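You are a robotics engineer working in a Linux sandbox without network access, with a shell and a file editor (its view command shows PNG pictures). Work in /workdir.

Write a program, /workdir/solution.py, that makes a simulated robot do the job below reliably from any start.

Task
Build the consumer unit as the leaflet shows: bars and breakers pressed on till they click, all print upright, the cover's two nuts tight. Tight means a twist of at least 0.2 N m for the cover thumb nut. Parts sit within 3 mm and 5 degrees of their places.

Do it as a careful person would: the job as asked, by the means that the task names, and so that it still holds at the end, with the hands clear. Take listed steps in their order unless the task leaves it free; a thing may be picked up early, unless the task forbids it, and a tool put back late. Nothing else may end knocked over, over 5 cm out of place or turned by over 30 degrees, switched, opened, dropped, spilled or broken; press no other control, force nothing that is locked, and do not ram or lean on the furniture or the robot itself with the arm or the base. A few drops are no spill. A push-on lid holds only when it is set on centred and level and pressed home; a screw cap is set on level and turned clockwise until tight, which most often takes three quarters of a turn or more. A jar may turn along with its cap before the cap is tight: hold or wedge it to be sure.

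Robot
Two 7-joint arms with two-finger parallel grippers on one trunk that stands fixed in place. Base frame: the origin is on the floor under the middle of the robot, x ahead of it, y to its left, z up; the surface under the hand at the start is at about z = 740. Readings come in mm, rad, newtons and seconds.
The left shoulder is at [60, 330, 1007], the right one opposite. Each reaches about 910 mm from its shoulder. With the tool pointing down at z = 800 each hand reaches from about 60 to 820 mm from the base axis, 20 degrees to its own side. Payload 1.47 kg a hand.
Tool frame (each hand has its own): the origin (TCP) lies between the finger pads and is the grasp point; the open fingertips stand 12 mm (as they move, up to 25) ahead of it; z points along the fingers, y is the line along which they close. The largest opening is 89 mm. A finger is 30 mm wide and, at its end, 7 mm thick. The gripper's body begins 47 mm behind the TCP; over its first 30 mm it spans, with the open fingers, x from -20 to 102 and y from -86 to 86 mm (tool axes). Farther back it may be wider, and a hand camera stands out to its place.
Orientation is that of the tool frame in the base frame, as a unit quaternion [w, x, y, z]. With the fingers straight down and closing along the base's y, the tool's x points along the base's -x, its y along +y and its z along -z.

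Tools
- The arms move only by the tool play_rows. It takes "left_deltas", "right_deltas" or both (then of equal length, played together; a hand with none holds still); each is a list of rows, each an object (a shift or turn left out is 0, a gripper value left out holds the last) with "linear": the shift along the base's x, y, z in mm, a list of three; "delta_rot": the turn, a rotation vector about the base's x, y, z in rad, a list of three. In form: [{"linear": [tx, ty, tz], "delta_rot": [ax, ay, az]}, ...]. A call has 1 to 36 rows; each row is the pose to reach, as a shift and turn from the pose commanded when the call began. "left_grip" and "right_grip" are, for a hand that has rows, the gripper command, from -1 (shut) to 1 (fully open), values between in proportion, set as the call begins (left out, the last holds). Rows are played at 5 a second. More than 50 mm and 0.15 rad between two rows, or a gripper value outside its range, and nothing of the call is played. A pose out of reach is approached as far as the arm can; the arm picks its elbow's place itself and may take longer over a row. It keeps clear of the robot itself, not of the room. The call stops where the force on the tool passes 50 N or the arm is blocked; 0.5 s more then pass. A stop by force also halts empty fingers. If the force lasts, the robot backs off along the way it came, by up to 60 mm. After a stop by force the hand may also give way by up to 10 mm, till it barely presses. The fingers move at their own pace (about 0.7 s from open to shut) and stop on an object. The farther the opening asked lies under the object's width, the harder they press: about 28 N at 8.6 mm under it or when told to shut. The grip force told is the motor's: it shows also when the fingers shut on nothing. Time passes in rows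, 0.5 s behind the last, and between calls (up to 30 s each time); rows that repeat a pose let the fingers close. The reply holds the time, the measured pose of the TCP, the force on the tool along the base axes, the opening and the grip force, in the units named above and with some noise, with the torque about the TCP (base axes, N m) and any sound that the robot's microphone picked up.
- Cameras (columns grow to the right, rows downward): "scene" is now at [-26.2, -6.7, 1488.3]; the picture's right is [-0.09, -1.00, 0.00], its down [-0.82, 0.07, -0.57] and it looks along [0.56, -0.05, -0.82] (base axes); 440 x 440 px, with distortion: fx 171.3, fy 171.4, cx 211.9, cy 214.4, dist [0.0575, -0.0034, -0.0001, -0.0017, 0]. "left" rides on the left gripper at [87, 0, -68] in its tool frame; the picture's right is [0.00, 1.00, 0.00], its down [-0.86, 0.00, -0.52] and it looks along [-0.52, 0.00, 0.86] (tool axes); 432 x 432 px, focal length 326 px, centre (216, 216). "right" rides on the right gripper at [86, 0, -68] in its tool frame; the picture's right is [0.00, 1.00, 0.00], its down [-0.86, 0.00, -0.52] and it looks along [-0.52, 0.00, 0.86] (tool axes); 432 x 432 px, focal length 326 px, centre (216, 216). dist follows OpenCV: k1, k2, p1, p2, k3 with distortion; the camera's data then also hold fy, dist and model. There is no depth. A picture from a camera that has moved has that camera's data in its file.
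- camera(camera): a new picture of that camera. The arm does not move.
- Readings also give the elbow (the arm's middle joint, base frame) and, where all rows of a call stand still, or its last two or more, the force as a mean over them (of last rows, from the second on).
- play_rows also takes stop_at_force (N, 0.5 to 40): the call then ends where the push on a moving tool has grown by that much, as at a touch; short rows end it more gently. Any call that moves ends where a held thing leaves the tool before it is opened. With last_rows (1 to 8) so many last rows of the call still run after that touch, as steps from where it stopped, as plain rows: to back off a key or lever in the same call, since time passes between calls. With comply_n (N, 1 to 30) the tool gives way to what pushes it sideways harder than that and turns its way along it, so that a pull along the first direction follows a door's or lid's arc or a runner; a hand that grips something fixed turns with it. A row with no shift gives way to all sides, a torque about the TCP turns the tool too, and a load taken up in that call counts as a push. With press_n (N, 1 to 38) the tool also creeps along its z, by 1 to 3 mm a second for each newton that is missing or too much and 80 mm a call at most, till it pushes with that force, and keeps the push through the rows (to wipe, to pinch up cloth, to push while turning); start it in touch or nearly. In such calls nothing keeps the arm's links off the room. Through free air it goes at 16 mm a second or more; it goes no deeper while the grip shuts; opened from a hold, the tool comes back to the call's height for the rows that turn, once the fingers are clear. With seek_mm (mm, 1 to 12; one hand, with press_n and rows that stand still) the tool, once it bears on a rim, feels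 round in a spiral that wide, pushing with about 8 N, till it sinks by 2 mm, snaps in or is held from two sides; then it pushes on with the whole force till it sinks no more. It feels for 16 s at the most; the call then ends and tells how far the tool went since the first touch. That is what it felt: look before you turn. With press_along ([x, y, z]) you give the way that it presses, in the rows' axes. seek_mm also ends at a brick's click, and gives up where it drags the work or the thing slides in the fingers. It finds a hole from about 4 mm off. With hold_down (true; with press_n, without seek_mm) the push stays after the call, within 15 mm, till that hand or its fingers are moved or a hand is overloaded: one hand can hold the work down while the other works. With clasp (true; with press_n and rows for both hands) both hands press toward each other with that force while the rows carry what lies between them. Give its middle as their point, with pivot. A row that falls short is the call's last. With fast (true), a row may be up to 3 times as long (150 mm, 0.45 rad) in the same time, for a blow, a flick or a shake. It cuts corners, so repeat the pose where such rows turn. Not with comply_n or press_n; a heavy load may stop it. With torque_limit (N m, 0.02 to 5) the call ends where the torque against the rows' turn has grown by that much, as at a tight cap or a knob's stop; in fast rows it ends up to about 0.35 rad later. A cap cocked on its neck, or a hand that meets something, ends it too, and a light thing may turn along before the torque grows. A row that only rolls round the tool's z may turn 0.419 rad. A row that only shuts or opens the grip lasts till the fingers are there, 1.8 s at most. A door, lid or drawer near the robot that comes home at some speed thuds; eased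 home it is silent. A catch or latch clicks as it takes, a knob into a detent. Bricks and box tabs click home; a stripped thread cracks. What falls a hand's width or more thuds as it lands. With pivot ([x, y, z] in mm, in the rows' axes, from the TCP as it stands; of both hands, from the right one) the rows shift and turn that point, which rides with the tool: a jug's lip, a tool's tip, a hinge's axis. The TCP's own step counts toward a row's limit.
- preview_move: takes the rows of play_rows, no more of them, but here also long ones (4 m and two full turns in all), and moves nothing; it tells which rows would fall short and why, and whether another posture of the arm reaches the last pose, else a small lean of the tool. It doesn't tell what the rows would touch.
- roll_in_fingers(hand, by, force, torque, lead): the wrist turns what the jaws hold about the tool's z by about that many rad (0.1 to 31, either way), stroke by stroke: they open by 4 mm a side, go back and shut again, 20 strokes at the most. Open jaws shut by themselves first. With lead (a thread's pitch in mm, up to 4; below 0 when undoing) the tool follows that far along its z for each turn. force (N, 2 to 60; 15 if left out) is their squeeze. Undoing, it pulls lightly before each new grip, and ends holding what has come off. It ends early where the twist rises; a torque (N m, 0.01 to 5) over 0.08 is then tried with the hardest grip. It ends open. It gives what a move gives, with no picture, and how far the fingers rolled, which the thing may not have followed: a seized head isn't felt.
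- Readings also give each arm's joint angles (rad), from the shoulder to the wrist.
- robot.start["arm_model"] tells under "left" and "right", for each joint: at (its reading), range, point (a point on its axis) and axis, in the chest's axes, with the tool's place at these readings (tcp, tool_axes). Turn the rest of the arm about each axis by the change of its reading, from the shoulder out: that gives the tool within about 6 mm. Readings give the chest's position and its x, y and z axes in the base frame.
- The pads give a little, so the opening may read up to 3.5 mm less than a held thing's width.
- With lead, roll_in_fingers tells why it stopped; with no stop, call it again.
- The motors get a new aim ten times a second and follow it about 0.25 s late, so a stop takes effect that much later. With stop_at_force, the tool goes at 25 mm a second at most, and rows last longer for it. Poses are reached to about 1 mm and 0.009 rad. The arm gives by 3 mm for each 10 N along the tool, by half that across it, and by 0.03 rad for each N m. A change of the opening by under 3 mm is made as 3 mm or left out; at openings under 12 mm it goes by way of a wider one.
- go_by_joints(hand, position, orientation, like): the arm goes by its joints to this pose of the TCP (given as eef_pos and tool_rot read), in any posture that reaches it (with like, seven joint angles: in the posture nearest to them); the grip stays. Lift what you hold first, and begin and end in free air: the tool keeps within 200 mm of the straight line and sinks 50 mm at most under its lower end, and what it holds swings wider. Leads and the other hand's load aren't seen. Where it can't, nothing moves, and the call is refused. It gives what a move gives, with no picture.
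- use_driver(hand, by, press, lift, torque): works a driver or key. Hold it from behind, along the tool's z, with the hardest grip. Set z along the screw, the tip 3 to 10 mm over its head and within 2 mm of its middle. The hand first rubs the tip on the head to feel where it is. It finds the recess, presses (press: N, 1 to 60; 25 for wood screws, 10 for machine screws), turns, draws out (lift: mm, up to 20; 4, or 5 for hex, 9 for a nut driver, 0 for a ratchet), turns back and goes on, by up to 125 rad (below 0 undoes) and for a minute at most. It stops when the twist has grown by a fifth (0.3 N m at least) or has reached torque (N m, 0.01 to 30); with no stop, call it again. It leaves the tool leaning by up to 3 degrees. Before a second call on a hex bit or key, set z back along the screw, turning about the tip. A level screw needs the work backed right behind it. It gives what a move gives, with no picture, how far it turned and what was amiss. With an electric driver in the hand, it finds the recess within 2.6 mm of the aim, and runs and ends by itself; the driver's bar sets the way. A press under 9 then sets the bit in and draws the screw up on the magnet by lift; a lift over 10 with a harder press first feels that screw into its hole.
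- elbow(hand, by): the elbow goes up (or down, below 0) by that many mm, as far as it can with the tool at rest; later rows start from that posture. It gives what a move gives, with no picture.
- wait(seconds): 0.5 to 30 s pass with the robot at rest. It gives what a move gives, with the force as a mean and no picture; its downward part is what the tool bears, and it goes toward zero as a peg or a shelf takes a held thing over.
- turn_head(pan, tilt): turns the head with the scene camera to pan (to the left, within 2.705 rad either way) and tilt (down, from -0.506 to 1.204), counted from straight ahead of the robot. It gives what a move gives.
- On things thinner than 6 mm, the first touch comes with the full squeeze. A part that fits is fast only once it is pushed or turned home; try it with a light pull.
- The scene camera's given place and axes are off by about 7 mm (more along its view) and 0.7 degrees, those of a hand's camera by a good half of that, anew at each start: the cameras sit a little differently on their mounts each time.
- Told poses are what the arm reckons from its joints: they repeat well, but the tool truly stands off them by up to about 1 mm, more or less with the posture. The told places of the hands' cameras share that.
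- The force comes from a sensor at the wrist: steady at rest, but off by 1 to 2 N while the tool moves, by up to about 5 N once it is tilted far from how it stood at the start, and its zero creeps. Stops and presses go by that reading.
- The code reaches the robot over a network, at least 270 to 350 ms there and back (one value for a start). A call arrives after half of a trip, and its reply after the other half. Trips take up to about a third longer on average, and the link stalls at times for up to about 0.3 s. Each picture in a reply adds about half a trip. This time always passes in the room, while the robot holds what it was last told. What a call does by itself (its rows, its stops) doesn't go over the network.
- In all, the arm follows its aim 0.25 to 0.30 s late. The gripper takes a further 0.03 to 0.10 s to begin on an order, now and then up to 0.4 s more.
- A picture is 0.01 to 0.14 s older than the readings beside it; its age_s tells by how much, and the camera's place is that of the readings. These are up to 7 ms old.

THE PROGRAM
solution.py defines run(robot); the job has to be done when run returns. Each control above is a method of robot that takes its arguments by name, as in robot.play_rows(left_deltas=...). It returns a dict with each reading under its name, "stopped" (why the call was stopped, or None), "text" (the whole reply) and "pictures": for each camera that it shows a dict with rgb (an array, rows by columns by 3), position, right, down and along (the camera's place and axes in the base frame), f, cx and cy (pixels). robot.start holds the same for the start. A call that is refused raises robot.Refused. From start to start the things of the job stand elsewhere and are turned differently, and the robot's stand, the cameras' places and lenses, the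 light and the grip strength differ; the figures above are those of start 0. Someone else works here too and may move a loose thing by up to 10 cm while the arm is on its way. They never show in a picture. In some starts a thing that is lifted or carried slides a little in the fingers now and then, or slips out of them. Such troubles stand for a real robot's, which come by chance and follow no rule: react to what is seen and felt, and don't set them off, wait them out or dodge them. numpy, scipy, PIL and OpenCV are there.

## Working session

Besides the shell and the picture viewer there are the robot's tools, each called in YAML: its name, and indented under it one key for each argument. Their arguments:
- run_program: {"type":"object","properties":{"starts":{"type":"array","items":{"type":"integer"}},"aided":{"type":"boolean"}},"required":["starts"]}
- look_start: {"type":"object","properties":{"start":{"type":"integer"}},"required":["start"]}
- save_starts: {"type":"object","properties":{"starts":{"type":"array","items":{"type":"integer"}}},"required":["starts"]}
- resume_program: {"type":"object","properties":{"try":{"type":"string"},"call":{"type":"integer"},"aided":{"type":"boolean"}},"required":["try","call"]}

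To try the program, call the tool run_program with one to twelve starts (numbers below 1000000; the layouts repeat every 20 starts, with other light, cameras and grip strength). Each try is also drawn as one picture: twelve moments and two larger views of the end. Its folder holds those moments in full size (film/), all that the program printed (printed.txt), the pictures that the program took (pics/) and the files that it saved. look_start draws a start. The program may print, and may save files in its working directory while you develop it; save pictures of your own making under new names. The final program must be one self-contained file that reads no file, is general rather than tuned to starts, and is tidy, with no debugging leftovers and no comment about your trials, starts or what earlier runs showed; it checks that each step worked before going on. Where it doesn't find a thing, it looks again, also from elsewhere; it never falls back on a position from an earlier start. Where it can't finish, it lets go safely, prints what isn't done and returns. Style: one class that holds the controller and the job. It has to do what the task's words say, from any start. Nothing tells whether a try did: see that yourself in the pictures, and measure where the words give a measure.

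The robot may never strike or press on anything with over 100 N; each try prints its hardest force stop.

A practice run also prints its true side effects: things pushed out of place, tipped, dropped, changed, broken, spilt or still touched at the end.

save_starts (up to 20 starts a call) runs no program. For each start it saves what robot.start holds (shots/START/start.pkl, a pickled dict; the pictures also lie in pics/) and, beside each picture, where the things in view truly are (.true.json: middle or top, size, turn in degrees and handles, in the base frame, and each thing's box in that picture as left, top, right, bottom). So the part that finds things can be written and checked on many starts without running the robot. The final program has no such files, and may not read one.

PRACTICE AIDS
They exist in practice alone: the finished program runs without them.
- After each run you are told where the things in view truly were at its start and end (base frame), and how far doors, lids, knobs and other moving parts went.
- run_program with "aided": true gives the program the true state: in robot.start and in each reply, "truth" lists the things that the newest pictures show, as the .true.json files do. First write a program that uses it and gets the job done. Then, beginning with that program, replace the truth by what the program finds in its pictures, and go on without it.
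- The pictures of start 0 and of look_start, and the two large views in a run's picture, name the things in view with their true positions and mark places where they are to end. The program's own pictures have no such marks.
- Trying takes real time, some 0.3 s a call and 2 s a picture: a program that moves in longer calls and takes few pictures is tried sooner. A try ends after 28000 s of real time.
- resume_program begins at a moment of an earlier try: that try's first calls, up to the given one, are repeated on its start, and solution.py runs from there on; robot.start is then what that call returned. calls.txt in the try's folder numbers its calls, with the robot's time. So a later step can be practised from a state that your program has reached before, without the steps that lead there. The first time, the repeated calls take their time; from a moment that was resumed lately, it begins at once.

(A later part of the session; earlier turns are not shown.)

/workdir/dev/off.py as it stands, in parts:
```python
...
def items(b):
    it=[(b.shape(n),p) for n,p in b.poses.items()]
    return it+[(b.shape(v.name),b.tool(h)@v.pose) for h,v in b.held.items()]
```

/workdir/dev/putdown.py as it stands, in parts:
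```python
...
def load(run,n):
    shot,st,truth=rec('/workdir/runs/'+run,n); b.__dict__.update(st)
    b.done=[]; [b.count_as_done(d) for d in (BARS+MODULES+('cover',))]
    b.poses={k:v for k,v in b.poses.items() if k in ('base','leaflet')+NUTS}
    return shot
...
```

View /tmp/m.png

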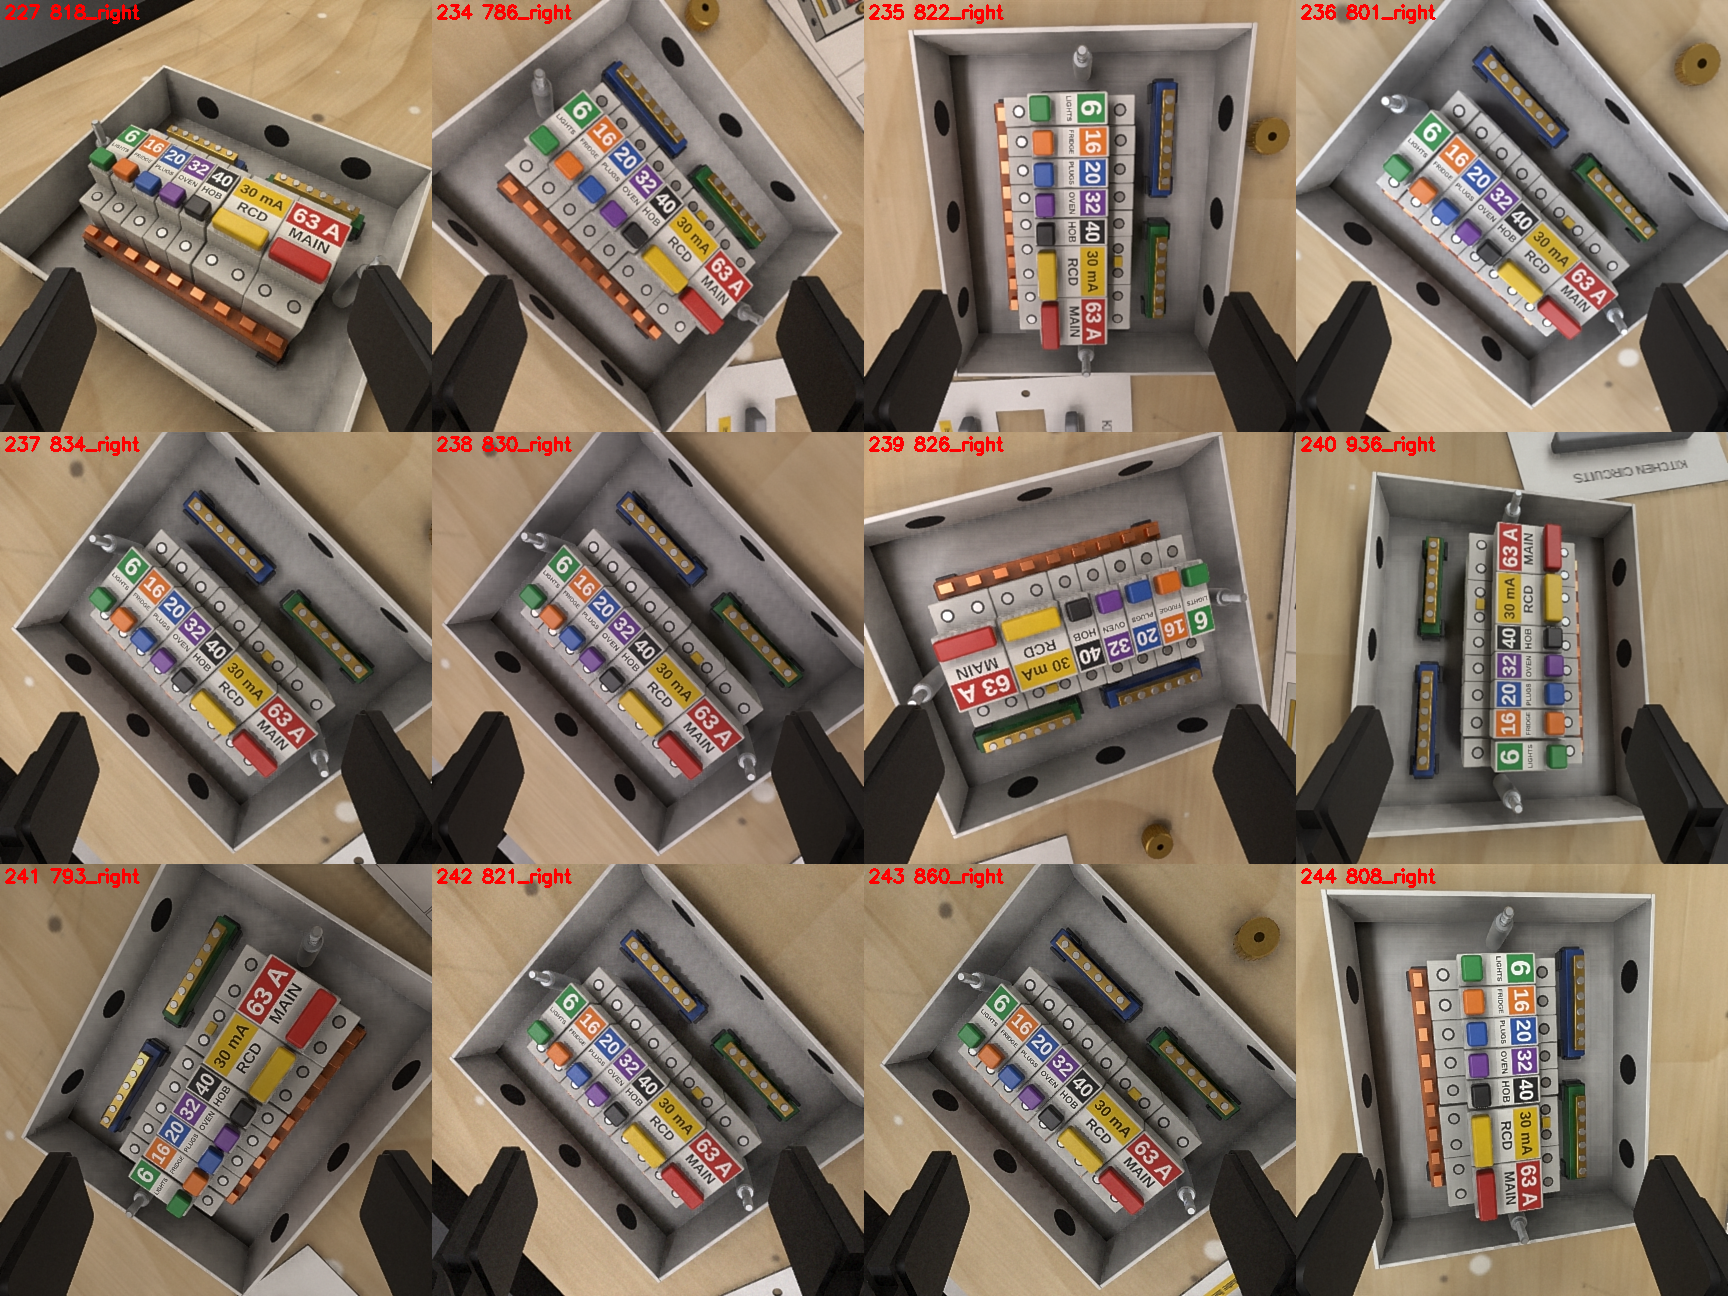

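```bash
cd /workdir && cat > /tmp/b.py <<'E'
import glob,json,os,cv2,numpy as np
B={237:(514,-102),238:(511,-26),242:(442,-101),243:(515,-101)}
ims=[]
for s,(x,y) in B.items():
    c=[]
    for f in glob.glob(f'runs/049_start{s}/pics/*_[lr]*.json'):
        j=json.load(open(f)); d=np.array([x,y,780])-j['position']; r=np.linalg.norm(d)
        if abs(r-230)<14 and d@np.array(j['along'])/r>0.997: c.append((int(os.path.basename(f).split('_')[0]),f,j['position'][0]))
    f=min(sorted(c)[-3:],key=lambda k:k[2])[1]
    im=cv2.imread(f[:-4]+'png'); cv2.putText(im,f'{s} {os.path.basename(f)[:-5]}',(4,18),0,.6,(0,0,255),2); ims.append(im)
cv2.imwrite('/tmp/m.png',np.hstack(ims))
E
python /tmp/b.py; md5sum solution.py dev/final_v4.py runs/049_start244/solution.py
```

```text
91ea02fae72563ed00fd21c10ac65edb  solution.py
91ea02fae72563ed00fd21c10ac65edb  dev/final_v4.py
91ea02fae72563ed00fd21c10ac65edb  runs/049_start244/solution.py
```

View /tmp/m.png

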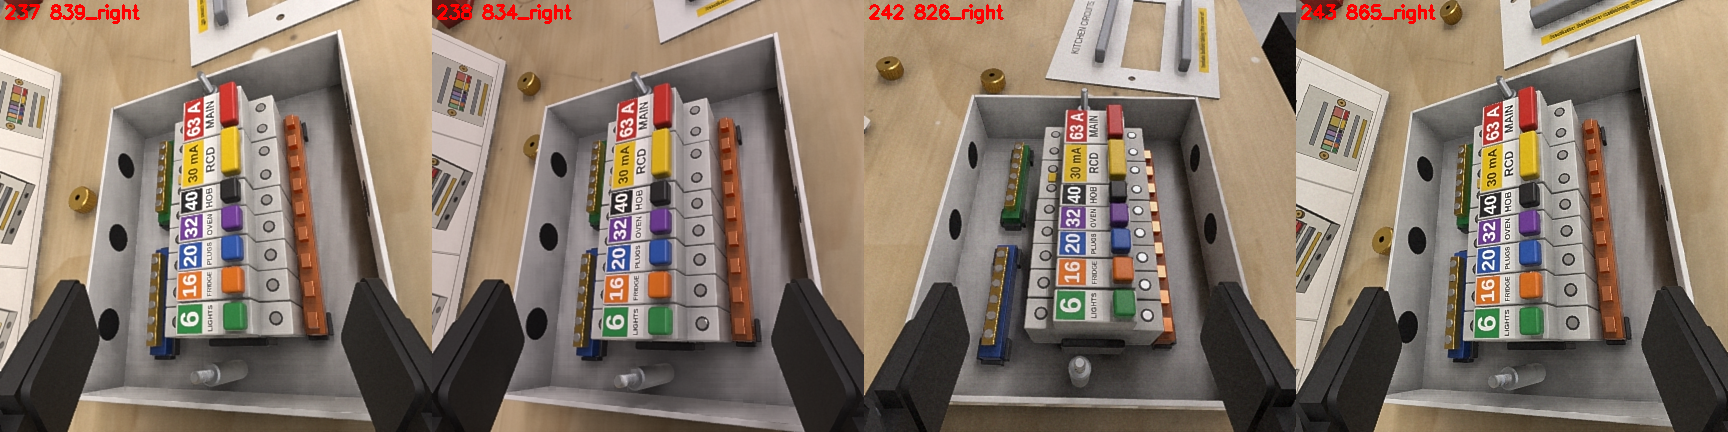

